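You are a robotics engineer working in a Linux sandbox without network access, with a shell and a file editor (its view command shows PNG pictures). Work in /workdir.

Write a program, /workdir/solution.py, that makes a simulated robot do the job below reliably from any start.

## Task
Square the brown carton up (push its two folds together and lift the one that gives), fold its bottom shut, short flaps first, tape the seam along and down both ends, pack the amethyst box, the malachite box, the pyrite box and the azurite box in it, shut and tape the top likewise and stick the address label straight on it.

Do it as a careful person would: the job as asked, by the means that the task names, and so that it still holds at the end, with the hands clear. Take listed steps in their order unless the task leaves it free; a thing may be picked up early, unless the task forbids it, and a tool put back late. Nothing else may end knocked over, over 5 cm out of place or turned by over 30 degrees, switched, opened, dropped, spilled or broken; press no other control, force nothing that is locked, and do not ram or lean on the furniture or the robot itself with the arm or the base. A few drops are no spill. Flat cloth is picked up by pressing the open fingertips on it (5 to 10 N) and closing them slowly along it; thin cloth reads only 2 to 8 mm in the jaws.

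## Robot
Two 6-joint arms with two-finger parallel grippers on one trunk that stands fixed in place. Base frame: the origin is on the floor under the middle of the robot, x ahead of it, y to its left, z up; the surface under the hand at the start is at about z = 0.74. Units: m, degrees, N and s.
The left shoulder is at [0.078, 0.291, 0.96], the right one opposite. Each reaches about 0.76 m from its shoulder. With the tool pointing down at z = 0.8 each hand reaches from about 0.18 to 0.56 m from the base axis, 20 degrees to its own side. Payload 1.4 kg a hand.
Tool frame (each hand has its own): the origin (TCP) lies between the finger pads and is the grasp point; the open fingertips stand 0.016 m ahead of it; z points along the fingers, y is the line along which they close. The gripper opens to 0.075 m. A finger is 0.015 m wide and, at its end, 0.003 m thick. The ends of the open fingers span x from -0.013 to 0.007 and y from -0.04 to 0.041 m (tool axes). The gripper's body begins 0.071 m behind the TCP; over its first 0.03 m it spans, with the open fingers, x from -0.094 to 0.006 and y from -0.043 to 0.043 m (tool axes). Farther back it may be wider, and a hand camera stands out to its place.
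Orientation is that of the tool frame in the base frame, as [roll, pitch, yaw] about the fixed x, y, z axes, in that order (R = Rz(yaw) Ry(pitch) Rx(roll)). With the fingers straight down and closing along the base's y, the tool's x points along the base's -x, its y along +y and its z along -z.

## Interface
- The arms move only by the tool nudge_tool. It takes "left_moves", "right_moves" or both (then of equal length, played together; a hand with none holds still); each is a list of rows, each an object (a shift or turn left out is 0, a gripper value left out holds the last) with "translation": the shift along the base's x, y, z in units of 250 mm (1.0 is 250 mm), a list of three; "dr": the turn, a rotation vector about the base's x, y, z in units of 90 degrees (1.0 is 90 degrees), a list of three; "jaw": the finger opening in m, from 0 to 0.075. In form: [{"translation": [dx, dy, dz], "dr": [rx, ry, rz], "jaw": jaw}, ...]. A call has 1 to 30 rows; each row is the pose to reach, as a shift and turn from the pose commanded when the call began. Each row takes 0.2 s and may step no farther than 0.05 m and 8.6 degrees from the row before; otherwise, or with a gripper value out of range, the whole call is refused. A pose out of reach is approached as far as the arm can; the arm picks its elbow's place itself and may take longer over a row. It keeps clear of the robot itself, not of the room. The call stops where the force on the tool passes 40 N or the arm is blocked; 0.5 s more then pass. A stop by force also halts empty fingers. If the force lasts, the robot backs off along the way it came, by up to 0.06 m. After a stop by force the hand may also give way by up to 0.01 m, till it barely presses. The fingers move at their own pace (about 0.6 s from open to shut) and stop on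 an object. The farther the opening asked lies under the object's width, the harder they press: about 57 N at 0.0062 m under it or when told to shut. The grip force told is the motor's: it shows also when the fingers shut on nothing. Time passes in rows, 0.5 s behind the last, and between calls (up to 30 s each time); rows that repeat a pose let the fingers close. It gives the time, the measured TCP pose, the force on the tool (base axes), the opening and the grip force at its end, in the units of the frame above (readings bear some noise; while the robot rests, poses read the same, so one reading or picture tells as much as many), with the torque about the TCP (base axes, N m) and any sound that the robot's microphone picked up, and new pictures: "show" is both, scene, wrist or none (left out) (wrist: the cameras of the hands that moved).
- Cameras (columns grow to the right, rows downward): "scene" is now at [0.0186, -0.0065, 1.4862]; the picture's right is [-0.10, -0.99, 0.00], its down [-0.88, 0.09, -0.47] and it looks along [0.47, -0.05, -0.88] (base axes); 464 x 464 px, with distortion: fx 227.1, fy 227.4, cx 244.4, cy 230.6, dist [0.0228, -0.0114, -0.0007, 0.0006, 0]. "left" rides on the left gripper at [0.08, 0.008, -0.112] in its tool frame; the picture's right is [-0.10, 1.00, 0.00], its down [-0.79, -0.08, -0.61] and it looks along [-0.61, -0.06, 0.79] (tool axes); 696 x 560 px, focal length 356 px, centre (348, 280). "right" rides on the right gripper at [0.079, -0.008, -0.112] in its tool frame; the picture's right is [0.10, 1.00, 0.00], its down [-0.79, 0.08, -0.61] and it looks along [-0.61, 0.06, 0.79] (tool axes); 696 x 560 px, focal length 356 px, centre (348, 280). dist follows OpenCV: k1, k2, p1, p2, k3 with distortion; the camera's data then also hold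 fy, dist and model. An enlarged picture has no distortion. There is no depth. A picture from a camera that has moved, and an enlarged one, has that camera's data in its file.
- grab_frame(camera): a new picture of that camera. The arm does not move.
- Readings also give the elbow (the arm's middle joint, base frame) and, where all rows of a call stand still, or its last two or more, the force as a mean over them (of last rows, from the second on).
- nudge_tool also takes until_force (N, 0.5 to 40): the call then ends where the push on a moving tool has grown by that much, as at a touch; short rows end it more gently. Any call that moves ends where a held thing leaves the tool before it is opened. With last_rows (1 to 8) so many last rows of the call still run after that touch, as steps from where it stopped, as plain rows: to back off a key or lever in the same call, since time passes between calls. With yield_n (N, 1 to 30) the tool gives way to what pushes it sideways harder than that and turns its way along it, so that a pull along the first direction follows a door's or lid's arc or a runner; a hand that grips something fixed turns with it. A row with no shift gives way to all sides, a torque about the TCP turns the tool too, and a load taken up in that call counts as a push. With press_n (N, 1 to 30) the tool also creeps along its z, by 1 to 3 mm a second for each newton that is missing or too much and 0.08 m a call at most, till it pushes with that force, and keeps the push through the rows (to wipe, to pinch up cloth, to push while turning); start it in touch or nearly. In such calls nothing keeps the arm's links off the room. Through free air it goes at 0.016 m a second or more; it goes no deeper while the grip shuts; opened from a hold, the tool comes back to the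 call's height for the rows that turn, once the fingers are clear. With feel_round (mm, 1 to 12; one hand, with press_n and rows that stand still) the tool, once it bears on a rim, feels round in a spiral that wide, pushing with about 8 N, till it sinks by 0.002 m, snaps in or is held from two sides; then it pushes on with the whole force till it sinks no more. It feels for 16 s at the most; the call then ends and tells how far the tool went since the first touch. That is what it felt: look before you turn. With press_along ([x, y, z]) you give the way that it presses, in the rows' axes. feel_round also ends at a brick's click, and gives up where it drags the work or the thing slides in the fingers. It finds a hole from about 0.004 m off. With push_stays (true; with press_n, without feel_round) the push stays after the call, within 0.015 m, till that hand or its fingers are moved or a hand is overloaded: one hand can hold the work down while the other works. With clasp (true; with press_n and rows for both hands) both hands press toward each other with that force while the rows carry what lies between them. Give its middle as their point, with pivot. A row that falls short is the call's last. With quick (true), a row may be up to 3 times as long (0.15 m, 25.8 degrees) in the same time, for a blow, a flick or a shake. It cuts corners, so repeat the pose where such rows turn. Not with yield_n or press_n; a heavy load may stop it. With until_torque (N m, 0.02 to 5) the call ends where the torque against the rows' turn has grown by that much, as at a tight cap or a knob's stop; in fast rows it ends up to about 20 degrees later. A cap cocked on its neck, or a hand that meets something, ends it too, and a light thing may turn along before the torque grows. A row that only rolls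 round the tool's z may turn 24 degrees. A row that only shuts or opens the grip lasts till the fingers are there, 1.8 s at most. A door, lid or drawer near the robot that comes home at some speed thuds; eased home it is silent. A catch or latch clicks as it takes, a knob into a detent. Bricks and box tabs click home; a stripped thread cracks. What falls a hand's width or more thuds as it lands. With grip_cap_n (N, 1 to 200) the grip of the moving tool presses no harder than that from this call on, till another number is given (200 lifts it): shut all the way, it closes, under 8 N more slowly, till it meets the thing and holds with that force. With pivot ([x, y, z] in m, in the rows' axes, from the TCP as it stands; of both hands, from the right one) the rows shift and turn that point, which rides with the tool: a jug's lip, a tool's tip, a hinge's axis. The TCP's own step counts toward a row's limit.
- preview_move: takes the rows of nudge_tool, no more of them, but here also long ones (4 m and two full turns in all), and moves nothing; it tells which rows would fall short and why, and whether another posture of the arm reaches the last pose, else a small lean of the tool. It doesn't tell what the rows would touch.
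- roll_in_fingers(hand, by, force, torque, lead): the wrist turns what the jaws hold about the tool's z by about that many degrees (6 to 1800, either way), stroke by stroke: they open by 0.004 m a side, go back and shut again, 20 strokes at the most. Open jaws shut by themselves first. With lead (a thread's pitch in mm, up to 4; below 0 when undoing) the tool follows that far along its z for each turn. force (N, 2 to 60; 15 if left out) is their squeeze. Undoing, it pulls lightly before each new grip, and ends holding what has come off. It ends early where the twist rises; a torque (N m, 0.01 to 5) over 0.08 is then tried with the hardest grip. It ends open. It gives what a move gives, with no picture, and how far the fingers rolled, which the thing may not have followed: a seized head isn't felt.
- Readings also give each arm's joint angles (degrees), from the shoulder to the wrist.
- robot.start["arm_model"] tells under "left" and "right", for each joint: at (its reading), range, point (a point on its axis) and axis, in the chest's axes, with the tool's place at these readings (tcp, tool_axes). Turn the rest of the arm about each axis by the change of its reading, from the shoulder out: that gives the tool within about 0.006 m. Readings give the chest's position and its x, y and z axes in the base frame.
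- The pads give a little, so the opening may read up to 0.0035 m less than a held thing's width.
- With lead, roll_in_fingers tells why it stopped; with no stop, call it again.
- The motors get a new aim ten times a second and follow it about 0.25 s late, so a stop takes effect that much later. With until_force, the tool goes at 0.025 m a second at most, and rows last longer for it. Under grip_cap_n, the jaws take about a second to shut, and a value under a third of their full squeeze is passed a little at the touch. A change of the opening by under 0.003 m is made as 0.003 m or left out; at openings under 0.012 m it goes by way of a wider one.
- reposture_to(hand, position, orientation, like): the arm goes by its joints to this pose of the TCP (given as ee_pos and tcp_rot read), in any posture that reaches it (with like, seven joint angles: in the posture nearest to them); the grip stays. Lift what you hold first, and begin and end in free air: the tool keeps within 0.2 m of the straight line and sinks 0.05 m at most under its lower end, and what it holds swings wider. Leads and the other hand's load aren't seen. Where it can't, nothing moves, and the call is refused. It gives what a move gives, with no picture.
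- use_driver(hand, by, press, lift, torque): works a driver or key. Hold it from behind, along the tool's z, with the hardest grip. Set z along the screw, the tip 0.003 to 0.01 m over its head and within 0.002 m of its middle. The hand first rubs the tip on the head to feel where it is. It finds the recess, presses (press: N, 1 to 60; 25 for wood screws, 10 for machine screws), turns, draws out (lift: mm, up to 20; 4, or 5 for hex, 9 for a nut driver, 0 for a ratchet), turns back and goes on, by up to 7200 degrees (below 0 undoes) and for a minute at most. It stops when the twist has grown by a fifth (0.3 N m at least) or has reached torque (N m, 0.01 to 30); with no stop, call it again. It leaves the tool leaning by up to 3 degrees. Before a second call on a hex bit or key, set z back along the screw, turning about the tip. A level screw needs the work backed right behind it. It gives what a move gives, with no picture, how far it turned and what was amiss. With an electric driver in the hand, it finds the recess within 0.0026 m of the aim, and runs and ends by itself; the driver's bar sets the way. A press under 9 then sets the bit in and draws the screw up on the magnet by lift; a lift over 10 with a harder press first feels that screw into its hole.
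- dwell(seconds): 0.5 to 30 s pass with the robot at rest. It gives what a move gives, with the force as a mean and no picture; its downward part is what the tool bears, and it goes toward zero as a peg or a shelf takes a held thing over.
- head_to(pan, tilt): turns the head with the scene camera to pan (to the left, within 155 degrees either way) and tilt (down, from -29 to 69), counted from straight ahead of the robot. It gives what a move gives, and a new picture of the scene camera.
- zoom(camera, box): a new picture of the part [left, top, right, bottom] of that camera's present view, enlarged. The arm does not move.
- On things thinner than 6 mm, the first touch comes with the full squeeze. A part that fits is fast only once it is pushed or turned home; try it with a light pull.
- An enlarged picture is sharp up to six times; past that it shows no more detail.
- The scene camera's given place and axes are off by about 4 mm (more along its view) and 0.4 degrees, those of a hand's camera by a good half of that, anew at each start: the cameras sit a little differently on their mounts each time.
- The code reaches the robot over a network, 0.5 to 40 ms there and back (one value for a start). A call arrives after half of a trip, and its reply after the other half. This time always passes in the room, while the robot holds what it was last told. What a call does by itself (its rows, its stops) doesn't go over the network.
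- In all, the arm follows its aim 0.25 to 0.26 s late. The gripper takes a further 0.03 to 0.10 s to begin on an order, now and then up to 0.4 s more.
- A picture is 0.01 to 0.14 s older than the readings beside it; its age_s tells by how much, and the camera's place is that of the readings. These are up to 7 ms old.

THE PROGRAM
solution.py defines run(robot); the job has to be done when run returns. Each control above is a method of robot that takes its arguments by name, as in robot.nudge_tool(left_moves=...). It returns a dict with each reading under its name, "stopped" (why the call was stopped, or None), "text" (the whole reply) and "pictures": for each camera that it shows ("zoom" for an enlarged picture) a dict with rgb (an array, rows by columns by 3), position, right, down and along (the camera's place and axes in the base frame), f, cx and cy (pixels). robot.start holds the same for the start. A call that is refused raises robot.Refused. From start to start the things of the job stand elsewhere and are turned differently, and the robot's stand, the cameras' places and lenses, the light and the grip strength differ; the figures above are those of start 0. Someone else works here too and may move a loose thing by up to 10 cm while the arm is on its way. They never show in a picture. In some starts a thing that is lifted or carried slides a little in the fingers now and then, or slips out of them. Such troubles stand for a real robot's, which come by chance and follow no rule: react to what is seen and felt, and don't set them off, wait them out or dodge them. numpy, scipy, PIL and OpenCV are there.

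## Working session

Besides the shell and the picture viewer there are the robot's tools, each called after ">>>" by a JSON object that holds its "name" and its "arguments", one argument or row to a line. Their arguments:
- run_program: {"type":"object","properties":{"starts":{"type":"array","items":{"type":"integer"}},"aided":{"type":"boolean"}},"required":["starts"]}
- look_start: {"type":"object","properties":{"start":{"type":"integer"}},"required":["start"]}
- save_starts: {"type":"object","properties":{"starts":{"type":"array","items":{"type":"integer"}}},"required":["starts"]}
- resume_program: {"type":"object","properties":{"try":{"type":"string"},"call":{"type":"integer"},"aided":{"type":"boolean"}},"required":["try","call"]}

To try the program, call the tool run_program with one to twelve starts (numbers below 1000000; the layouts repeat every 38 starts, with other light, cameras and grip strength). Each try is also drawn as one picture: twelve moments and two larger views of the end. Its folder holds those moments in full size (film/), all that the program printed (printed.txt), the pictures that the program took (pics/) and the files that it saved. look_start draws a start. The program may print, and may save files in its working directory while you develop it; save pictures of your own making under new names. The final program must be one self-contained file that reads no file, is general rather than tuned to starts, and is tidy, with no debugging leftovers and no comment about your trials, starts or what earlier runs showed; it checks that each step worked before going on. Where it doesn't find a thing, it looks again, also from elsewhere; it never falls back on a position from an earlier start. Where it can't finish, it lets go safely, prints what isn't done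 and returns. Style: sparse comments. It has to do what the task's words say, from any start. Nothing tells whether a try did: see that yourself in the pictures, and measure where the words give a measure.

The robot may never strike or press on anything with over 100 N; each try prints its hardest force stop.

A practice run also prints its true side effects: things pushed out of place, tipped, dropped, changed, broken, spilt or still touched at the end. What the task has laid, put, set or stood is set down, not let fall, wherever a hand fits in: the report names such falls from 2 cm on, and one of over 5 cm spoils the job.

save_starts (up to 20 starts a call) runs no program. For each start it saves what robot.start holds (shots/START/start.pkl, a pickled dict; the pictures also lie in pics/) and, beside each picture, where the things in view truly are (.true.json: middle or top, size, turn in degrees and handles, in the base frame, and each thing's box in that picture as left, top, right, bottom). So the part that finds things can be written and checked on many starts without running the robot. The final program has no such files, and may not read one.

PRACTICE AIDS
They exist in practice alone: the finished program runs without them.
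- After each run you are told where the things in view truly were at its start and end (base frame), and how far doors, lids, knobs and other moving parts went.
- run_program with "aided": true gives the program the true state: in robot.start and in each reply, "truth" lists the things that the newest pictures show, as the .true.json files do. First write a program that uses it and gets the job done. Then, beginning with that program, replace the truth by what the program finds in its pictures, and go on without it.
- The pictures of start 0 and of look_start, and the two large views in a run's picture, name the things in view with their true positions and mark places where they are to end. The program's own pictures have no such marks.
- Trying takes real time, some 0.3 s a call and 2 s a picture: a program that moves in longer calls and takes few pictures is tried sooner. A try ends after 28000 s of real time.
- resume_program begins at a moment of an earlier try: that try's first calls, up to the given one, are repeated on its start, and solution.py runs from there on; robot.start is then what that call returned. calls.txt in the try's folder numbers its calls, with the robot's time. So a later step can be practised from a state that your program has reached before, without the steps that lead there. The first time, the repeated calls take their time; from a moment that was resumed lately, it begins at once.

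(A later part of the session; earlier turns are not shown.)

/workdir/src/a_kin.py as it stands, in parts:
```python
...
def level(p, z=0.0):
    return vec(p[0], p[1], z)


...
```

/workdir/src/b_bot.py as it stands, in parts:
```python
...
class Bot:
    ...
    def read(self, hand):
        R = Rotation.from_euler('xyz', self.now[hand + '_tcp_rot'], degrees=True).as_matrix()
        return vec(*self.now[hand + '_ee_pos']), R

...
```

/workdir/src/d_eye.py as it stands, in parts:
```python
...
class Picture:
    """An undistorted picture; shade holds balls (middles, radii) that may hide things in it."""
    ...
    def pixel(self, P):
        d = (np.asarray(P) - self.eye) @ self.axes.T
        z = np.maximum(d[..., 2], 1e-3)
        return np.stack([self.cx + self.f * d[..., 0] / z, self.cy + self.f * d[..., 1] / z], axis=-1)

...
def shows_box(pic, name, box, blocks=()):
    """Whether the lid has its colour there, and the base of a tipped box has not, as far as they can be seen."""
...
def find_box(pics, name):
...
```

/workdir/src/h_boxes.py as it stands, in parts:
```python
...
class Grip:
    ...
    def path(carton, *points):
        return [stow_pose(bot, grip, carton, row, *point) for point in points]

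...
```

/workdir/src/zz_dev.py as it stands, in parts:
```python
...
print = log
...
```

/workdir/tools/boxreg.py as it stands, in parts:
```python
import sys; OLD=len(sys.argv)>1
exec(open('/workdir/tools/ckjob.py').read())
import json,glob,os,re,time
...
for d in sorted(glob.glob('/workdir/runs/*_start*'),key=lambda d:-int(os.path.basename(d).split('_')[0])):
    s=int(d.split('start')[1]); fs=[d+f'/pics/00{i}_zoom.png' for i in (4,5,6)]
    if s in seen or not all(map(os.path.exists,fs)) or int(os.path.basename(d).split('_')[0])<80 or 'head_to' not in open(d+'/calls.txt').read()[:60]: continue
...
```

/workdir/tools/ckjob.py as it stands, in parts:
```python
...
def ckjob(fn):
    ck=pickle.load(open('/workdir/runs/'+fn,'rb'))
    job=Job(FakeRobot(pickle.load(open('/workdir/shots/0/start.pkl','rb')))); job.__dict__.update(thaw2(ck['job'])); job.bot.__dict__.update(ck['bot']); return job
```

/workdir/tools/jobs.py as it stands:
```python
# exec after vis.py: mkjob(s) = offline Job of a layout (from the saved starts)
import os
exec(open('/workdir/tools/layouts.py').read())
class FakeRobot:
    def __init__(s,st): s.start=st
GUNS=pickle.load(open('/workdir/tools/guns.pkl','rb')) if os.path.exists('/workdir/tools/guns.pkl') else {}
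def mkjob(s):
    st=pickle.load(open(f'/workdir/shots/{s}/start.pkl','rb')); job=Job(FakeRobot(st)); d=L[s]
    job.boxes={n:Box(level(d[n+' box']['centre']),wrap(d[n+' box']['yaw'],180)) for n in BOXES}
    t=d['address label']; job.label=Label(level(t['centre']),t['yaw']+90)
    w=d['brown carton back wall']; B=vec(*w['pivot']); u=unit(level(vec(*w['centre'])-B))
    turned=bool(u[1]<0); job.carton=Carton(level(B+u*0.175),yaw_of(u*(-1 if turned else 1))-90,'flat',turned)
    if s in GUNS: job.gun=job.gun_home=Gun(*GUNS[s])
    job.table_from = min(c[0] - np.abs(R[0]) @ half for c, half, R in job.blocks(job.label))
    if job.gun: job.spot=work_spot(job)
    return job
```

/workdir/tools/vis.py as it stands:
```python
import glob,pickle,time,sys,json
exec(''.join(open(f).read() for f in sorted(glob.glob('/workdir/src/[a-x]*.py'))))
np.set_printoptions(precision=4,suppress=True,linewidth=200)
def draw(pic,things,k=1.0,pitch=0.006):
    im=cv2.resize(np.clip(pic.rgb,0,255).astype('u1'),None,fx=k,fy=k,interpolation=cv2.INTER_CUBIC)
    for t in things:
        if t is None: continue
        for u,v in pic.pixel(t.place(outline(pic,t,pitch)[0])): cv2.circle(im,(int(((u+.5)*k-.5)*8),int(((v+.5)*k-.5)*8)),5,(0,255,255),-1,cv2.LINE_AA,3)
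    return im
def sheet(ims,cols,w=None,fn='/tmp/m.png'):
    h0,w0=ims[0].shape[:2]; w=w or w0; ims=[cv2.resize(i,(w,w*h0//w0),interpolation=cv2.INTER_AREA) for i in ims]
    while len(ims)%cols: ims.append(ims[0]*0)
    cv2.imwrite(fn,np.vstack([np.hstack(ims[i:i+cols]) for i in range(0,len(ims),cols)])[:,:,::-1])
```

```bash
cd /workdir && cat src/e_job.py && cat src/z_run.py && cat src/zz_dev.py && cat tools/ckjob.py
```

```text
# --------------------------------------------------------------------- job

BOXES = ('amethyst', 'malachite', 'pyrite', 'azurite')
HEAD = (-10, 58)


class Job:
    """What is known of the things, and the ways to look at them."""

    def __init__(self, robot):
        self.robot, self.bot = robot, Bot(robot)
        self.camera = self.carton = self.label = self.gun = self.gun_home = self.gun_from = self.gun_grip = self.spot = None
        self.boxes, self.packed, self.held_box = {}, [], None
        self.others, self.label_state, self.label_side, self.label_flip = [], 'on its feeder', 0, 1
        self.table_from = 0.0
        self.attempt = self.strips_lost = 0
        self.berth = 0  # mm of extra clearance, after something has stopped the fingers at a box

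    def blocks(self, *but):
        things = [self.carton, self.label, self.gun, *self.boxes.values()]
        return [k for thing in things if thing is not None and thing not in but for k in thing.blocks()]

    def travel(self, goal, *but, pace=0.04):
        self.bot.travel(goal, self.blocks(*but), pace)

    def park(self, *hands):
        self.travel({h: (*links(h, PARK)[4:], None) for h in hands or HANDS})

    def turn_head(self, pan, tilt):
        self.camera = Picture(self.bot.note(self.robot.head_to(pan=pan, tilt=tilt))['pictures']['scene'])

    def shade(self):
        middles, radii = [], []
        for h in HANDS:
            pose = self.bot.read(h)
            shoulder, elbow = links(h, joints(h, *pose)[0])[:2]
            hand = self.bot.balls(h, pose)
            middles += [hand[0], np.linspace(shoulder, elbow, 7), np.linspace(elbow, hand[0][-7], 4)]
            radii += [hand[1] + 0.005, np.full(7, 0.062), np.linspace(0.075, 0.045, 4)]
        return np.vstack(middles), np.concatenate(radii)

    def look(self, P, span):
        """An enlarged picture by the head's camera of so many metres round a point."""
        half = int(np.clip(self.camera.scale(P) * span / 2, 39, 230))
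        u, v = (int(np.clip(c, half, 464 - half)) for c in self.camera.pixel(P))
        reply = self.bot.note(self.robot.zoom(camera='scene', box=[u - half, v - half, u + half, v + half]))
        return Picture(reply['pictures']['zoom'], self.shade())

    def look_from(self, hand):
        data = dict(self.bot.note(self.robot.grab_frame(camera=hand))['pictures'][hand])
        data['position'] = vec(*data['position']) - self.bot.offset[hand]
        fingers = np.vstack([hand_balls(self.bot.width(hand))[7:], *self.bot.load[hand]])
        p, R = self.bot.read(hand)
        return Picture(data, (p - self.bot.offset[hand] + fingers[:, :3] @ R.T, fingers[:, 3]))

    def views(self):
        """Pictures of the table by the head's camera, then with the head turned, then by the hands' of what is hidden from it."""
        yield [self.look((x, y, TABLE), 0.6) for x, y in ((0.46, 0.22), (0.45, -0.15), (0.47, -0.5))]
        pics = []
        for pan in (15, -35):
            self.turn_head(pan, 52)
            pics += [self.look((x, y, TABLE), 0.6) for x, y in ((0.3, 0.35), (0.6, 0.2), (0.6, -0.3), (0.3, -0.3))]
        self.turn_head(*HEAD)
        yield pics
        if self.spot is not None:
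            behind = self.carton.centre + vec(0.15, 0.05, 0), self.carton.centre + vec(0.15, -0.1, 0), self.label.centre + vec(0.13, 0.03, 0)
            inside = [stow_pose(self.bot, PACKING_GRIPS[0], self.carton, 1, *OVER_CARTON)] if self.carton.is_open else []
            for goal in inside + [self.vantage(level(P, 0.77)) for P in behind]:
                self.travel(goal)
                pics = [self.look_from(hand) for hand in goal]
                self.park(*goal)
                yield pics

    def vantage(self, P):
        """The goal from which a hand's camera has the best view of a place."""
        blocks, rated = self.blocks() + [TABLE_TOP], []
        for hand, yaw, lean, side, far in itertools.product(HANDS, range(-120, 121, 20), (-15, 0, 15), (-40, -20, 0, 20, 40), (0.27, 0.33)):
            R = down(yaw, lean, side)
            eye = P - R @ vec(-0.61, 0, 0.79) * far
            pose = self.bot.pose(hand, eye, R, 0.075, vec(0.08, 0, -0.112))
            safe = min(room(hand, pose), 1000 * gap(*self.bot.balls(hand, pose), blocks) - 25, 6)
            rated.append((safe + 100 * min(0.02, gap(np.linspace(P, eye, 12)[1:], 0, blocks)) + 10 * (eye[2] - P[2]) / far, {hand: pose}))
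        return max(rated, key=lambda r: r[0])[1]

    def search(self, finders, may_miss=()):
        """Runs each finder on the views till it has its thing."""
        found = {}
        for pics in self.views():
            found.update({name: finder(pics) for name, finder in finders.items() if found.get(name) is None})
            missing = [name for name, thing in found.items() if thing is None and name not in may_miss]
            if not missing:
                return found
        raise Trouble('not found: ' + ', '.join(missing))

    def find(self, name, finder, last, span):
        """Looks for a thing where it was, then with the arms out of the way, then all over the table."""
        thing = finder([self.look(level(last.centre, 0.77), span)])
        if thing is None:
            self.park()
            thing = finder([self.look(level(last.centre, 0.77), span + 0.2)]) or self.search({name: finder})[name]
        return thing

    def see_carton(self, *others, **state):
        """Finds the carton as it should be, or else as one of the other guesses; gives the picture."""
        def rated(pic, guess, wide):
            carton, score = fit_carton(pic, guess, wide)
            return carton, score * (top_agrees(pic, carton) if others else 1)
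        guess = replace(self.carton, **state)
        pic = self.look(level(guess.centre, 0.85), 0.42)
        carton, score = rated(pic, guess, False)
        if score < (0.5 if others else 0.4):
            wide = self.look(level(guess.centre, 0.85), 0.56)
            other, better = max((rated(wide, each, True) for each in (guess, *others)), key=lambda t: t[1])
            if better > score + 0.03 * (other.stance == carton.stance and not carton.differs(other, 0.01, 5)):
                pic, carton, score = wide, other, better
        if score < 0.33:
            raise Trouble('the carton is not as expected')
        self.carton, self.others = carton, []
        return pic

    def expect(self, carton, *others):
        self.carton, self.others = carton, [self.carton, *others]

    def recognise(self):
        """Finds the carton after a step that may have gone otherwise."""
        if self.carton.flaps[NEAR] > 0 and self.carton.stance != 'lying':
            self.others += [replace(self.carton, flaps=flaps) for flaps in (AJAR, SHUT) if flaps != self.carton.flaps]
        self.see_carton(*self.others)

    def boxes_stay(self):
        """Whether the boxes on the table still lie where they did, as far as they can be seen."""
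        if not self.boxes:
            return True
        pic = self.look(level(np.mean([box.centre for box in self.boxes.values()], axis=0), 0.77), 0.6)
        return all(shows_box(pic, name, box, self.carton.blocks() + self.label.blocks()) for name, box in self.boxes.items())

    def look_round(self):
        """With the arms out of the way, finds all that lies on the table, and which boxes are in the open carton."""
        self.park()
        is_open = self.carton is not None and self.carton.is_open
        pic = self.see_carton() if is_open else None
        may_miss = self.packed + [name for name in BOXES if is_open and lies_inside(pic, self.carton, name)]
        finders = {name: functools.partial(find_box, name=name) for name in BOXES if is_open or name not in self.packed}
        found = self.search({**finders, 'tape gun': find_gun, **({'label': find_label} if self.label_state == 'on its feeder' else {})}, may_miss)
        self.boxes = {name: found[name] for name in finders
                      if found[name] is not None and not (is_open and distance(found[name].centre, self.carton) < 0)}
        self.packed = [name for name in BOXES if name not in self.boxes]
        self.gun, self.label = found['tape gun'], found.get('label', self.label)
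        if self.carton is None:
            self.carton = self.search({'carton': find_flat})['carton']
        if self.carton.stance == 'flat':
            self.carton = self.find('carton', functools.partial(find_flat, last=self.carton), self.carton, 0.6)

    def hover(self, goal, height):
        """Brings the hands over a goal that depends on the carton, and looks till both agree."""
        for _ in range(3):
            before = self.carton
            self.travel({h: raised(pose, height) for h, pose in goal().items()})
            self.bot.settle(*goal())
            pic = self.see_carton()
            if not before.differs(self.carton, 0.02, 10):
                return pic
        raise Trouble('the carton does not stay put')


def survey(job):
    job.bot.travel({h: (*links(h, PARK)[4:], None) for h in HANDS}, [block((0.55, 0, TABLE), (0.7, 1.4, 0.2), 0)])
    job.turn_head(*HEAD)
    job.look_round()
    job.gun_home = job.gun
    nearest = min(thing.centre[0] for thing in (job.carton, *job.boxes.values()))
    job.table_from = find_table_edge(job.look((0.28, 0.03, TABLE), 0.65), min(nearest - 0.01, 0.38))
    job.spot = work_spot(job)


def calibrate(job):
    """Shows the fingertips to the head's camera, which tells how its view lies to each arm's readings."""
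    bot, offsets = job.bot, {h: [] for h in HANDS}
    for x, y in ((0.0, 0.05), (0.03, 0.09), (-0.02, 0.07), (0.04, 0.04)):
        job.travel({h: bot.pose(h, job.spot + vec(x, y * s - 0.03, 0.815), down(0, 0, -35 * s), 0) for h, s in SIDE.items()})
        bot.settle(*HANDS)
        pic = job.look((bot.point('left') + bot.point('right')) / 2, 0.3)
        for h in HANDS:
            seen = find_tip(pic, bot.point(h) - UP * SAG, bot.read(h)[1][:, 2])
            if seen is not None:
                offsets[h].append(level(bot.point(h) - seen))
        if all(len(found) >= 3 for found in offsets.values()):
            break
    if not all(offsets.values()):
        raise Trouble('the fingertips are not to be seen')
    bot.offset = {h: bot.offset[h] + np.median(found, axis=0) for h, found in offsets.items()}


def distance(P, thing):
    return gap(level(P, TABLE + 0.006)[None], 0, [(c, half + UP, R) for c, half, R in thing.blocks()])


def work_spot(job):
    """Where the carton can stand and turn, within reach of both arms and with few boxes in the way."""
    def cost(P):
        return (sum(distance(P, box) < 0.15 for box in job.boxes.values()) + 5 * abs(P[0] - 0.37) + 2 * abs(P[1] + 0.07)
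                + 100 * max(0, apart(P, (0.06, 0.3)) - 0.52) + 300 * max(0, job.table_from + 0.085 - P[0])
                + 300 * max(0, 0.16 - distance(P, job.label)) + 100 * max(0, 0.15 - distance(P, job.gun)))
    return min((vec(x, y, 0) for x in np.arange(0.34, 0.475, 0.01) for y in np.arange(-0.17, 0.005, 0.01)), key=cost)


# --------------------------------------------------------------------- run

def try_to(action, *arguments):
    try:
        action(*arguments)
    except Trouble as trouble:
        print(trouble)


def draw_back(job, hand):
    """Takes the push off a hand and brings it clear of the work; it keeps a load."""
    bot = job.bot
    has_gun = hand == 'right' and job.gun_grip is not None
    p, R = bot.read(hand)
    parked = np.linalg.norm(p - links(hand, PARK)[4]) < 0.06
    p = p + UP * (0.035 if has_gun else 0.005)
    bot.go({hand: (p, R, None)}, step=0.01)
    if not bot.load[hand] and 0.001 < bot.width(hand) < 0.066 and (hand, job.label_state) != ('left', 'held'):
        bot.grip(hand, np.clip(bot.width(hand) + 0.012, 0.03, 0.075))
    for way in (UP * 0.06,) if has_gun else (R[:, 2] * -0.05, UP * 0.04):
        if not parked and room(hand, (p + way, R)) > 2:
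            p = p + way
            bot.go({hand: (p, R, None)}, step=0.012)


def let_go_safely(job):
    """Sets down what the hands still hold, and parks them."""
    bot = job.bot
    for hand in HANDS:
        if bot.width(hand) < 0.012:
            bot.load[hand] = ()
    if not bot.load['right']:
        job.gun_grip = None
    for hand in HANDS:
        try_to(draw_back, job, hand)
    for hand in HANDS:
        if hand == 'right' and job.gun_grip is not None:
            try_to(put_gun, job, job.gun_from)
        elif bot.load[hand]:
            try_to(put_box, job, *job.held_box)
    try_to(job.park)
    try_to(bot.settle, *(hand for hand in HANDS if not bot.load[hand]))


def recover(job):
    let_go_safely(job)
    if job.spot is not None:
        if job.carton.stance != 'flat' or job.others:
            job.recognise()
        job.look_round()


ATTEMPTS = 8
SHUTTING = (('fold the short flaps', fold_short_flaps), ('fold the long flaps', fold_long_flaps), ('tape one end', tape_end),
            ('turn the carton round', turn_round), ('tape the other end', tape_end))
STEPS = (('find the things', survey), ('find the fingertips', calibrate), ('square the carton up', square_up),
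         ('stand it bottom up', stand_up), *((f'{what} (bottom)', step) for what, step in SHUTTING),
         ('turn it upright', turn_upright), ('pack the boxes', pack), *((f'{what} (top)', step) for what, step in SHUTTING),
         ('stick the label on', stick_label), ('put the tape gun back', return_gun))


def carry_out(job, what, step):
    for job.attempt in range(ATTEMPTS):
        try:
            if job.attempt:
                recover(job)
            step(job)
            return True
        except Trouble as trouble:
            print(f'{what}: {trouble}')
    return False


def run(robot):
    job = Job(robot)
    for done, (what, step) in enumerate(STEPS):
        if not carry_out(job, what, step):
            let_go_safely(job)
            if job.gun is not None and job.gun_home is not None and step is not return_gun:
                try_to(return_gun, job)
                let_go_safely(job)
            print('Not done: ' + '; '.join(what for what, _ in STEPS[done:]))
            return
    print('All done.')


import pickle, glob, builtins, traceback, os
np.set_printoptions(precision=3, suppress=True, linewidth=200)
def log(*a):
    with open('log.txt', 'a') as f: builtins.print(*a, file=f)
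print = log
KNOWN = {}
def truth(b):
    d = {t['name'].replace('brown carton', 'C'): t for t in b.now.get('truth') or []}; KNOWN.update(d); return d
def tcarton(d):
    for a, c in (('C', 'C back wall'), ('C left wall', 'C right wall'), ('C left top flap', 'C right top flap'), ('C left bottom flap', 'C right bottom flap'), ('C front top flap', 'C back top flap'), ('C front bottom flap', 'C back bottom flap')):
        if a in d and c in d: k = 'pivot' if 'flap' in a else 'centre'; return (vec(*d[a][k]) + vec(*d[c][k])) / 2
def tstate(b):
    d = truth(b); m = tcarton(d); s = '' if m is None else 'C' + mm(m)
    if 'C' in d: s += f" y{d['C']['yaw']:.0f} t{d['C']['tilt']}"
    g = lambda n: f"{d[n]['now']:.0f}" if n in d else '?'
    s += ' W' + g('C left wall')
    for e in ('bottom', 'top'): s += f' {e[0].upper()}' + '/'.join(g(f'C {w} {e} flap') for w in ('left', 'right', 'front', 'back'))
    return s
def inside(b):
    d = truth(b)
    if 'C inside' not in KNOWN: return '?'
    c = KNOWN['C inside']; P = vec(*c.get('centre', c.get('top'))); yaw = wrap(c['yaw'] - 90, 180)
    return ' '.join(f"{n[:3]}{mm((rot(UP, -yaw) @ (vec(*d[n + ' box']['centre']) - level(P))) * vec(1, -1, 1))}y{wrap(d[n + ' box']['yaw'] - yaw, 180):.0f}" for n in BOXES if n + ' box' in d and apart(d[n + ' box']['centre'], P) < 0.12)
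def mm(v): return '[' + ' '.join(f'{x*1000:.0f}' for x in v) + ']'
def caller():
    return '<'.join(f.name for f in traceback.extract_stack()[::-1] if f.name[0] not in '<_' and f.name not in ('caller', 'go', 'play', 'run', 'look', 'attempt', 'carry_out'))[:48]
def tgun(b):
    t = truth(b).get('red tape gun')
    return '' if t is None else f"G{mm(t['centre'])}y{t['yaw']:.0f}t{t['tilt']}"
def rollpos(b):
    if JOB.gun_grip is not WORKING: return ''
    c = JOB.carton; d = b.point('right', WORKING.in_hand(ROLLER)) - c.at(); return 'R' + mm((d @ c.right, d @ c.ahead, d[2]))
_play = Bot.play
def _p(self, paths, slack=1.0, **o):
    for h, path in paths.items():
        w = min(path, key=lambda p: room(h, p))
        if room(h, w) < 1.5: log('   !! reach', caller(), h, round(room(h, w)), np.round(joints(h, w[0], w[1])[0]))
    free = JOB.gun_grip is WORKING and 'right' in paths and self.load['right'] and 'carry_gun' in caller() and len(paths['right']) > 8
    if free and DROP[1] < DROPS and RNG.uniform() < CHANCE:
        k = int(len(paths['right']) * RNG.uniform(0.15, 0.95)); DROP[1] += 1; d, DROP[1] = DROP[1], 99
        _play(self, {h: p[:k] for h, p in paths.items()}, slack, **o)
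        log('  FORCED DROP', caller(), rollpos(self)); self.load['right'] = ()
        p, R = self.aim['right']; _play(self, {'right': [(p, R, 0.06)] * 4 + [(p - R[:, 2] * 0.015 * i + UP * 0.005 * i, R, 0.06) for i in (1, 2, 3, 4)] + [(p - R[:, 2] * 0.06 + UP * 0.02, R, 0.0)] * 3}, 5); DROP[1] = d
        JOB.look((0.42, -0.2, 0.8), 0.7); log('     fell', tgun(self), tstate(self))
        raise Trouble('forced drop')
    try: _play(self, paths, slack, **o)
    finally:
        with open('moves.txt', 'a') as f: builtins.print(f"{self.now['t']:.0f}", caller()[:30], *[f"{h[0]}{mm(self.point(h))} e{mm(self.read(h)[0]-self.aim[h][0])} w{self.width(h)*1000:.0f}" for h in paths], rollpos(self), tgun(self) if 'gun' in caller() else '', tstate(self), self.now.pop('sound', ''), file=f)
Bot.play = _p
_Pic = Picture.__init__
def _pi(self, data, shade=None): _Pic(self, data, shade); self.data = data
Picture.__init__ = _pi
SHOTS = []
def _keep(job, pic, kind):
    os.makedirs('looks', exist_ok=True); b = job.bot
    n = f"looks/{b.now['t']:07.1f}_{len(SHOTS):03d}.pkl"; SHOTS.append(n)
    pickle.dump(dict(data=pic.data, shade=pic.shade, who=caller(), kind=kind, now={k: v for k, v in b.now.items() if k not in ('pictures', 'text')},
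                     offset={h: v.copy() for h, v in b.offset.items()}, things=freeze(dict(carton=job.carton, gun=job.gun, label=job.label, **job.boxes))), open(n, 'wb'))
    return pic
def freeze(o):
    if isinstance(o, Thing): return ('THING', type(o).__name__, dict(o.__dict__))
    if isinstance(o, Picture): return ('PIC', o.data)
    if isinstance(o, dict): return {k: freeze(v) for k, v in o.items()}
    return o
def thaw(o):
    if isinstance(o, tuple) and len(o) and isinstance(o[0], str) and o[0] == 'THING': return globals()[o[1]](**{k: v for k, v in o[2].items() if k != 'front'})
    if isinstance(o, tuple) and len(o) and isinstance(o[0], str) and o[0] == 'PIC': return Picture(o[1])
    if isinstance(o, dict): return {k: thaw(v) for k, v in o.items()}
    return o
_look, _lookf, _see = Job.look, Job.look_from, Job.see_carton
Job.look = lambda self, *a: _keep(self, _look(self, *a), 'scene')
Job.look_from = lambda self, h: _keep(self, _lookf(self, h), h)
_fc = fit_carton
def fit_carton(pic, guess, wide):
    r, sc = _fc(pic, guess, wide); b = JOB.bot; m = tcarton(truth(b))
    e = '' if r is None or m is None else mm((r.centre + KNOWN.get('cam', 0) - m)[:2])
    log(f"  {b.now['t']:.0f} see {caller()[11:].replace('see_carton<', '')[:26]}", r and f'{r.stance[:2]}{mm(r.centre[:2])} y{r.yaw:.0f} s{r.skew:.0f}', f'sc{sc:.2f} err{e}', tstate(b))
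    return r, sc
def tip_boxes(job):
    for k in range(TIPS):
        job.park(); lie = ('on end', 'on side')[(k + int(RNG.integers(2))) % 2]; plans = []
        for name, box in job.boxes.items():
            if box.lie != 'flat': continue
            for turn, (a, b) in itertools.product((0, 180) if lie == 'on end' else (90, -90), ((-35, 45), (45, -35))):
                g = Grip('left', turn, a, 0, 0.014); bl = job.blocks(box)
                if g.margin(job, box, bl) > 3:
                    for _ in range(60):
                        there = Box(vec(RNG.uniform(job.table_from + 0.06, 0.55), RNG.uniform(0.05, 0.38), 0), RNG.uniform(-180, 180))
                        g2 = Grip('left', turn, b, 0, 0.002 if lie == 'on end' else 0.009)
                        if g2.margin(job, there, bl) > 3 and gap(there.top[None] - UP * 0.025, 0.045, bl) > 0: plans.append((name, g, there, g2)); break
        if not plans: log('  no tip plan'); continue
        name, g, there, g2 = plans[int(RNG.integers(len(plans)))]
        try: take_box(job, name, [g]); put_box(job, there, g2)
        except Trouble as t: log('  tip trouble', t); let_go_safely(job)
        job.look_round(); t = truth(job.bot).get(name + ' box'); b = job.boxes[name]
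        log('  TIPPED', name, lie, t and (mm(t['centre']), t['yaw'], t['tilt']), 'seen', mm(b.centre), round(b.yaw), b.lie)
_put = put_box
def put_box(job, there, grip):
    _put(job, there, grip)
    if grip.lie != 'flat':
        job.look_from(grip.hand); log('  RIGHTED', grip, mm(there.centre), round(there.yaw), [(n[:3], mm(t['centre']), t['yaw'], t['tilt']) for n, t in truth(job.bot).items() if n.endswith(' box') and apart(t['centre'], there.centre) < 0.05])
_twist = check_label_is_off
def check_label_is_off(job):
    if job.label_state == 'held': job.look_from('left')
    _twist(job)
def _key(b): return (round(b.now['t'], 1), *b.now['left_ee_pos'], *b.now['right_ee_pos'])
def run(robot):
    global JOB
    global RNG
    job = JOB = Job(robot); b = job.bot; first = 0; RNG = np.random.default_rng(int(abs(b.now['left_ee_pos'][0]) * 1e4) + SEED)
    if FORCE:
        ck = pickle.load(open('/workdir/runs/' + FORCE, 'rb')); job.__dict__.update(thaw(ck['job'])); b.offset = ck['bot']['offset']; KNOWN.update(ck['known']); first = ck['i']
        recover(job)
    elif b.now['t'] > 1:
        for fn in sorted(glob.glob('/workdir/runs/*/ck_*.pkl'))[::-1]:
            ck = pickle.load(open(fn, 'rb'))
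            if abs(ck['key'][0] - b.now['t']) < 0.35 and np.allclose(ck['key'][1:], _key(b)[1:], atol=0.0012):
                job.__dict__.update(thaw(ck['job'])); b.__dict__.update(ck['bot']); KNOWN.update(ck['known']); first = ck['i']; log('resumed', fn); break
        else: log('NO CHECKPOINT'); return
    for i, (what, step) in enumerate(STEPS):
        if i < first: continue
        pickle.dump(dict(key=_key(b), i=i, known=KNOWN, job=freeze({k: v for k, v in job.__dict__.items() if k not in ('robot', 'bot', 'held_box')}),
                         bot={k: v for k, v in b.__dict__.items() if k not in ('robot', 'now')}), open(f'ck_{i:02d}.pkl', 'wb'))
        if i >= LAST: break
        log(f"== {i} {step.__name__} t={b.now['t']}")
        try:
            if i == 2: tip_boxes(job)
            if i == 2 and ONLY_BOXES: log(carry_out(job, '  TROUBLE', clear_boxes)); return
            if not carry_out(job, '  TROUBLE', step): let_go_safely(job); raise Trouble('gave up')
        except Exception as e:
            log('FAILED', repr(e) if isinstance(e, Trouble) else traceback.format_exc()[-900:]); log(tstate(b)); job.look((0.42, -0.1, 0.8), 0.8); return
        if i == 0 and b.now.get('truth'):
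            d = truth(b); es = [vec(*d[n + ' box']['centre']) - k.centre for n, k in job.boxes.items() if n + ' box' in d]
            KNOWN['cam'] = level(np.mean(es, axis=0)) if es else np.zeros(3)
            if CHEAT:
                for h in HANDS: b.offset[h] = KNOWN['cam'].copy()
            log('  cam', mm(KNOWN['cam'][:2]), 'flat', mm(job.carton.centre[:2]), round(job.carton.yaw), job.carton.turned, 'spot', mm(job.spot[:2]), 'edge', round(job.table_from, 2), 'gun', mm(job.gun.centre[:2]), round(job.gun.yaw))
        if step is calibrate: log('  offsets', *[mm(b.offset[h]) for h in HANDS])
    log('end', b.now['t'], tstate(b))
TIPS = 0; ONLY_BOXES = False; DROP = [None, 0]; DROPS = 0; CHANCE = 0.6; SEED = 0; LAST = 99; CHEAT = False; FORCE = None
import sys; sys.argv=sys.argv[:1]
exec(open('/workdir/tools/show.py').read())
exec(open('/workdir/tools/jobs.py').read())
def thaw2(o):
    if isinstance(o, tuple) and len(o) and isinstance(o[0], str) and o[0] == 'THING': return globals()[o[1]](**{k: v for k, v in o[2].items() if k != 'front'})
    if isinstance(o, tuple) and len(o) and isinstance(o[0], str) and o[0] == 'PIC': return Picture(o[1])
    if isinstance(o, dict): return {k: thaw2(v) for k, v in o.items()}
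    return o
def ckjob(fn):
    ck=pickle.load(open('/workdir/runs/'+fn,'rb'))
    job=Job(FakeRobot(pickle.load(open('/workdir/shots/0/start.pkl','rb')))); job.__dict__.update(thaw2(ck['job'])); job.bot.__dict__.update(ck['bot']); return job
```

```bash
cd /workdir && cat tools/show.py | head -60; cat > /tmp/b6.py <<'EOF'
exec(open('/workdir/tools/ckjob.py').read())
import json,glob,os
def load(f):
    j=json.load(open(f[:-4]+'.json')); j['rgb']=np.ascontiguousarray(cv2.imread(f)[:,:,::-1]); return j
ims=[]
for s in (310,6,234):
    d=sorted(glob.glob(f'/workdir/runs/*_start{s}'),key=lambda d:-int(os.path.basename(d).split('_')[0]))
    d=[x for x in d if os.path.exists(x+'/pics/004_zoom.png')][0]
    pics=[Picture(load(d+f'/pics/00{i}_zoom.png')) for i in (4,5,6)]
    _f=fit
    got=[]
    def fit(pic,g,*a):
        r=_f(pic,g,*a); got.append((pics.index(pic),r[0].lie,np.round(r[0].centre,3),round(r[0].yaw),round(r[1],2),shows_box(pic,'amethyst',r[0]))); return r
    c=find_box(pics,'amethyst'); fit=_f
    print(s,d,c, L[s%38]['amethyst box']['centre'],L[s%38]['amethyst box']['yaw'])
    for g in got:
        if g[1]=='flat' or (g[5] and g[4]>0.55): print('   ',g)
    for i in (0,1):
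        im=pics[i].rgb.astype(np.uint8).copy(); u,v=pics[i].pixel(level(c.centre,0.76)).astype(int)
        ims.append(cv2.resize(np.pad(im,((150,150),(150,150),(0,0)))[v+50:v+250,u+50:u+250],(400,400)))
sheet(ims,2,400)
EOF
python3 /tmp/b6.py
```

```text
# show.py RUN pattern [indices...] : saved looks with the believed things drawn in
import sys
exec(open('/workdir/tools/vis.py').read())
def thaw(o): return globals()[o[1]](**{k:v for k,v in o[2].items() if k not in('swing','front')}) if o else None
def looks(run,pat=''):
    out=[]
    for f in sorted(glob.glob(f'/workdir/runs/{run}/looks/*.pkl')):
        d=pickle.load(open(f,'rb'))
        if pat in d['kind']+' '+d['who']: d['pic']=Picture(d['data'],d['shade']); d['things']={k:thaw(v) for k,v in d['things'].items()}; d['f']=f[-15:-4]; out.append(d)
    return out
if __name__=='__main__' and len(sys.argv)>1:
    ls=looks(sys.argv[1],sys.argv[2]); print(len(ls)); ls=[ls[int(i)] for i in sys.argv[3:]] or ls
    print([(d['f'],d['who'][:14]) for d in ls])
    ims=[cv2.resize(draw(d['pic'],[] if os.environ.get('P') else d['things'].values()),(560,500)) for d in ls] if (os:=__import__('os')) else 0
    sheet(ims,min(3,len(ims)),int(os.environ.get('W',460)))
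310 /workdir/runs/127_start310 Box(centre=array([0.1914, 0.05  , 0.    ]), yaw=np.float64(190.2292065024023), lie='on side') [0.19, 0.047, 0.757] -79.0
    (0, 'flat', array([0.189, 0.05 , 0.   ]), -80, np.float64(0.5), True)
    (1, 'flat', array([0.194, 0.054, 0.   ]), 88, np.float64(0.56), True)
    (0, 'on side', array([0.203, 0.051, 0.   ]), 2, np.float64(0.57), np.True_)
    (1, 'on end', array([0.195, 0.047, 0.   ]), 171, np.float64(0.6), True)
    (1, 'on end', array([0.189, 0.041, 0.   ]), 191, np.float64(0.74), True)
    (1, 'on side', array([0.199, 0.054, 0.   ]), 172, np.float64(0.58), True)
    (1, 'on side', array([0.191, 0.05 , 0.   ]), 190, np.float64(0.79), True)
6 /workdir/runs/096_start6 Box(centre=array([0.1898, 0.0369, 0.    ]), yaw=np.float64(192.27268581865232), lie='on side') [0.19, 0.047, 0.757] -79.0
    (0, 'flat', array([0.188, 0.037, 0.   ]), -79, np.float64(0.47), True)
    (0, 'on side', array([0.203, 0.04 , 0.   ]), 3, np.float64(0.57), np.True_)
    (1, 'on end', array([0.195, 0.035, 0.   ]), 172, np.float64(0.6), True)
    (1, 'on end', array([0.188, 0.029, 0.   ]), 190, np.float64(0.67), True)
    (1, 'on side', array([0.19 , 0.037, 0.   ]), 193, np.float64(0.75), np.True_)
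    (1, 'on side', array([0.19 , 0.037, 0.   ]), 192, np.float64(0.76), True)
234 /workdir/runs/122_start234 Box(centre=array([0.1962, 0.0449, 0.    ]), yaw=np.float64(91.35504180818323), lie='flat') [0.19, 0.047, 0.757] -79.0
    (0, 'flat', array([0.192, 0.042, 0.   ]), -79, np.float64(0.46), True)
    (1, 'flat', array([0.196, 0.045, 0.   ]), 91, np.float64(0.62), True)
    (0, 'on side', array([0.206, 0.044, 0.   ]), 3, np.float64(0.57), np.True_)
    (1, 'on end', array([0.2  , 0.039, 0.   ]), 167, np.float64(0.56), np.True_)
    (1, 'on end', array([0.191, 0.034, 0.   ]), 191, np.float64(0.68), np.True_)
    (1, 'on end', array([0.197, 0.045, 0.   ]), 213, np.float64(0.56), np.True_)
    (1, 'on end', array([0.191, 0.033, 0.   ]), 264, np.float64(0.56), np.True_)
    (1, 'on side', array([0.205, 0.047, 0.   ]), 170, np.float64(0.57), np.True_)
    (1, 'on side', array([0.194, 0.042, 0.   ]), 191, np.float64(0.77), np.True_)
```

View /tmp/m.png

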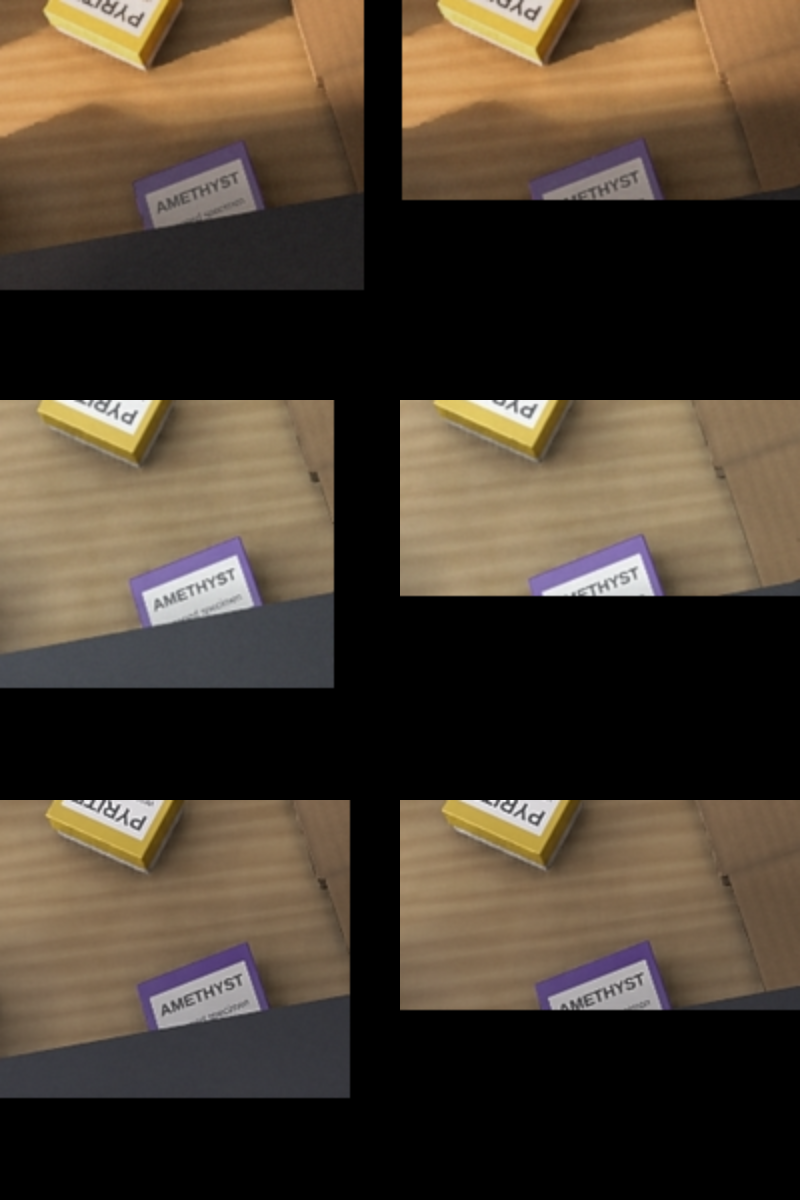

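```bash
cd /workdir && cat src/a_shape.py && cat src/b_bot.py && cat tools/ed.py
```

```text
# --------------------------------------------------------------- clearance

@functools.lru_cache(maxsize=64)
def hand_balls(opening):
    """Balls (x, y, z, radius) in tool axes that fill the gripper and its camera."""
    balls = [(0.08, 0, -0.112, 0.022), (0.045, 0, -0.122, 0.01), (0.01, 0, -0.135, 0.01),
             (-0.044, 0, -0.105, 0.032), (-0.044, 0, -0.14, 0.032), (-0.044, 0, -0.17, 0.034),
             (-0.08, 0, -0.092, 0.016)]
    for s in (-1, 1):
        y = opening / 2
        balls += [(-0.003, s * (y + 0.002), 0.01, 0.006), (-0.006, s * (y + 0.004), -0.006, 0.009),
                  (-0.006, s * (y + 0.009), -0.028, 0.011), (-0.024, s * (y + 0.009), -0.032, 0.011),
                  (-0.008, s * (y + 0.022), -0.053, 0.014), (-0.034, s * (y + 0.02), -0.056, 0.015),
                  (-0.06, s * (y + 0.02), -0.064, 0.014), (-0.083, s * (y + 0.024), -0.064, 0.013),
                  (-0.022, s * (y + 0.003), -0.003, 0.008), (-0.04, s * (y + 0.006), -0.022, 0.011),
                  (-0.06, s * (y + 0.008), -0.04, 0.012), (-0.082, s * (y + 0.01), -0.058, 0.013),
                  (-0.008, s * 0.034, -0.08, 0.013), (-0.044, s * 0.034, -0.08, 0.013), (-0.08, s * 0.034, -0.08, 0.013)]
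    return np.array(balls)


def arm_balls(hand, p, R, opening, load=()):
    """Middles and radii of balls that fill the hand with its load, the wrist and the forearm."""
    _, elbow, wrist, centre = links(hand, joints(hand, p, R)[0])[:4]
    across = unit(np.cross(UP, centre - vec(0.06, 0.3 * SIDE[hand], 0)))
    front = np.cross(unit(centre - wrist), across)
    balls = np.vstack([hand_balls(opening), *load])
    more = [centre + front * 0.055, wrist + front * 0.04] + [wrist + (elbow - wrist) * t for t in np.linspace(0, 1, 7)]
    return np.vstack([p + balls[:, :3] @ R.T, more]), np.r_[balls[:, 3], [0.043] * len(more)]


def room(hand, pose):
    """How far a pose keeps from the joints' ends (degrees) and from the robot's platform and shoulder (mm)."""
    p, R, opening = (*pose, None)[:3]
    q, spare = joints(hand, p, R)
    if spare < -10 or min(p[0], p[0] - 0.2 * R[0, 2]) > 0.3:
        return spare
    pitch, out = q[1:4].sum(), heading(-SIDE[hand] * q[0])
    wrist = p - R @ vec(TOOL_X, 0, TOOL_Z) + 0.055 * (UP * sin(pitch) - out * cos(pitch))
    balls = hand_balls(0.04 if opening is None else opening)
    (x, y, z), radii = np.vstack([p + balls[:, :3] @ R.T, wrist]).T, np.append(balls[:, 3], 0.043)
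    platform = np.maximum(x - 0.168, z - 0.854) - radii
    shoulder = np.maximum(np.hypot(x - 0.06, y - 0.3 * SIDE[hand]) - 0.063, z - 0.985) - radii
    return min(spare, 1000 * platform.min(), 1000 * shoulder.min())


def least_room(*goals):
    return min(room(hand, pose) for goal in goals for hand, pose in goal.items())


def block(centre, size, yaw):
    return np.asarray(centre, float), np.asarray(size, float) / 2, rot(UP, yaw)


def gap(middles, radii, blocks):
    """Least distance of the balls from the blocks; below 0 where they overlap."""
    least = np.inf
    for centre, half, R in blocks:
        d = np.abs((middles - centre) @ R) - half
        d = np.linalg.norm(np.maximum(d, 0), axis=1) + np.minimum(d.max(axis=1), 0)
        least = min(least, (d - radii).min())
    return least


# ------------------------------------------------------------------ motion

HANDS = ('left', 'right')
TIP = vec(-0.003, 0, 0.014)
PARK = vec(-60, -15, 125, 62, 90, -30)
TABLE_TOP = block((0.6, 0, TABLE - 0.05), (1.0, 2.0, 0.1), 0)


class Trouble(Exception):
    pass


def blend(a, b, t):
    return a[0] + (b[0] - a[0]) * t, from_rotvec(rotvec(b[1] @ a[1].T) * t) @ a[1]


def raised(pose, height):
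    return (pose[0] + UP * height, *pose[1:])


def joint_path(hand, a, b, count):
    qa, qb = joints(hand, a[0], a[1])[0], joints(hand, b[0], b[1])[0]
    return [links(hand, qa + (qb - qa) * (i + 1) / count)[4:] for i in range(count)]


class Bot:
    """Absolute moves on top of nudge_tool.

    A pose is (position, axes, opening or None) as the arm reads it; a goal is a pose for each hand that moves.
    Places are given as the head's camera sees them; offset leads from those to each arm's readings.
    """

    def __init__(self, robot):
        self.robot = robot
        self.now = dict(robot.start)
        self.aim = {h: self.read(h) for h in HANDS}
        self.offset = {h: np.zeros(3) for h in HANDS}
        self.load = {h: () for h in HANDS}
        self.astray = set()

    def note(self, reply):
        self.now.update(reply)
        return reply

    def read(self, hand):
        R = Rotation.from_euler('xyz', self.now[hand + '_tcp_rot'], degrees=True).as_matrix()
        return vec(*self.now[hand + '_ee_pos']), R

    def width(self, hand):
        return self.now[hand + '_width']

    def point(self, hand, at=TIP):
        p, R = self.read(hand)
        return p + R @ at - self.offset[hand]

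    def pose(self, hand, P, R, jaw=None, at=TIP, force=None, torque=None):
        """The aim that puts the tool's point `at` on P, pushing with this force."""
        p = P + self.offset[hand] - R @ at
        return (p, R, jaw) if force is None else (*loaded(hand, p, R, force, torque), jaw)

    def shifted(self, hand, by, jaw=None):
        return self.aim[hand][0] + by, self.aim[hand][1], jaw

    def balls(self, hand, pose):
        opening = pose[2] if len(pose) > 2 and pose[2] is not None else self.width(hand)
        return arm_balls(hand, pose[0] - self.offset[hand], pose[1], opening, self.load[hand])

    def sweep(self, *goals):
        """The balls of the arms at all these goals."""
        balls = [self.balls(h, pose) for goal in goals for h, pose in goal.items()]
        return np.vstack([middles for middles, _ in balls]), np.concatenate([radii for _, radii in balls])

    def play(self, paths, slack=1.0, **options):
        """Runs equally long lists of poses, one row for each; a few rows may fall a little short."""
        moves = {}
        for h, path in paths.items():
            p0, R0 = self.aim[h]
            moves[h + '_moves'] = [
                {'translation': ((p - p0) / 0.25).tolist(), 'dr': (rotvec(R @ R0.T) / (np.pi / 2)).tolist(),
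                 **({} if jaw is None else {'jaw': float(jaw)})} for p, R, jaw in path[:30]]
        try:
            reply = self.note(self.robot.nudge_tool(**moves, **options))
        except self.robot.Refused as refusal:
            raise Trouble(f'a move was refused: {refusal}')
        why = reply['stopped'] or next((text for key, text in reply.items() if 'out of reach' in key), '')
        done = int(re.search(r'row (\d+)|$', why)[1] or 1) if why else 30
        self.aim.update({h: path[:done][-1][:2] for h, path in paths.items()})
        if reply['stopped']:
            goal, self.aim = {h: (*self.aim[h], None) for h in HANDS}, {h: self.read(h) for h in HANDS}
            lost = [h for h in HANDS if self.load[h] and h + ' hand' in why and 'left the tool' in why]
            self.load.update(dict.fromkeys(lost, ()))
            # Card that springs from the fingers ends a call as a dropped load does.
            if lost or 'left the tool' not in why:
                raise Trouble(f'a move ended early: {why}')
            self.go({**goal, **{h: path[:done][-1] for h, path in paths.items()}})
        elif why:
            short = re.search(r'short by ([\d.]+) m and ([\d.]+)', why)
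            slack -= max(float(short[1]) / 0.014, float(short[2]) / 9, 0.15) if short else 2
            hands = {h for h in paths if any(key.startswith(h + ' hand out of reach') for key in reply)}
            self.astray |= hands
            if slack < 0:
                self.aim.update({h: self.read(h) for h in hands})
                raise Trouble(f'a move fell short: {why}')
        if done < len(next(iter(paths.values()))):
            self.play({h: path[done:] for h, path in paths.items()}, slack, **options)

    def go(self, *goals, step=0.025, turn=6.0, hold=0, **options):
        """Straight lines through the goals."""
        paths = {h: [] for goal in goals for h in goal}
        last = {h: (*self.aim[h], None) for h in paths}
        for goal in goals:
            goal = {**last, **goal}
            n = max(max(np.linalg.norm(g[0] - last[h][0]) / step, angle_of(g[1] @ last[h][1].T) / turn) for h, g in goal.items())
            n = max(1, int(np.ceil(n - 1e-6)))
            for h, g in goal.items():
                paths[h] += [(*blend(last[h], g, (i + 1) / n), g[2]) for i in range(n)]
            last = goal
        self.play({h: path + path[-1:] * hold for h, path in paths.items()}, **options)

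    def grip(self, hand, opening, rows=4, **options):
        self.play({hand: [(*self.aim[hand], opening)] * rows}, **options)
        return self.width(hand)

    def wait(self, seconds):
        self.note(self.robot.dwell(seconds=seconds))

    def lag(self, hand):
        return self.read(hand)[0] - self.aim[hand][0]

    def settle(self, *hands):
        """Takes up what the hands rest off their aims, unless it is more than free air or a row that fell short explains."""
        goal = {h: (*self.aim[h], None) for h in hands
                if np.linalg.norm(self.lag(h) + UP * 0.007) < (0.045 if h in self.astray else 0.02)
                and (np.linalg.norm(self.lag(h)) > 0.0025 or angle_of(self.read(h)[1] @ self.aim[h][1].T) > 1.5)}
        self.astray -= set(hands)
        for h in goal:
            self.aim[h] = self.read(h)
        if goal:
            self.go(goal)

    def route(self, hand, goal, blocks):
        """Waypoints to a pose that keep the arm clear of the blocks."""
        start = (*self.aim[hand], None)
        wide = max(self.width(hand), goal[2] or 0)

        def clear(pose):
            return min(gap(*self.balls(hand, (pose[0], pose[1], wide)), blocks), 0.021 + room(hand, pose) / 1000)

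        def lifted(pose, height):
            shoulder = vec(0.06, 0.3 * SIDE[hand], pose[0][2])
            for inward in (0, 0.03, 0.06, 0.1):
                higher = (pose[0] + UP * height + unit(shoulder - pose[0]) * inward, pose[1], None)
                if room(hand, higher) > 3:
                    return [higher]
            return []

        need, best = min(0.025, clear(start), clear(goal)) - 0.003, None
        for a, b in ((0, 0), (0.05, 0), (0, 0.05), (0.05, 0.05), (0.1, 0.05), (0.05, 0.1), (0.1, 0.1), (0.16, 0.16), (0.22, 0.22)):
            way = (lifted(start, a) if a else []) + (lifted(goal, b) if b else []) + [goal]
            least = min(clear(p) for u, v in zip([start] + way, way) for p in joint_path(hand, u, v, 10))
            if least >= need:
                return way
            if best is None or least > best[0]:
                best = least, way
        return best[1]

    def travel(self, goal, blocks, pace=0.04):
        """Goes to a goal by the joints, which never leaves the arms' reach."""
        paths = {}
        for h, pose in goal.items():
            last, paths[h] = self.aim[h], []
            for way in self.route(h, pose, blocks + [TABLE_TOP]):
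                for count in range(1, 100):
                    leg = joint_path(h, last, way, count)
                    if all(np.linalg.norm(u[0] - v[0]) < pace and angle_of(u[1] @ v[1].T) < pace * 205
                           for u, v in zip([last] + leg, leg)):
                        break
                paths[h] += [(*p, way[2]) for p in leg]
                last = way
        count = max(map(len, paths.values()))
        self.play({h: path + path[-1:] * (count - len(path)) for h, path in paths.items()})
def sub(p,a,b,new):
    p='/workdir/src/'+p+'.py'; s=open(p).read(); i=s.index(a); j=s.index(b,i+1) if b else len(s); open(p,'w').write(s[:i]+new+s[j:])
def rep(p,a,b):
    p='/workdir/src/'+p+'.py'; s=open(p).read(); assert s.count(a)==1,(p,a,s.count(a)); open(p,'w').write(s.replace(a,b))
```

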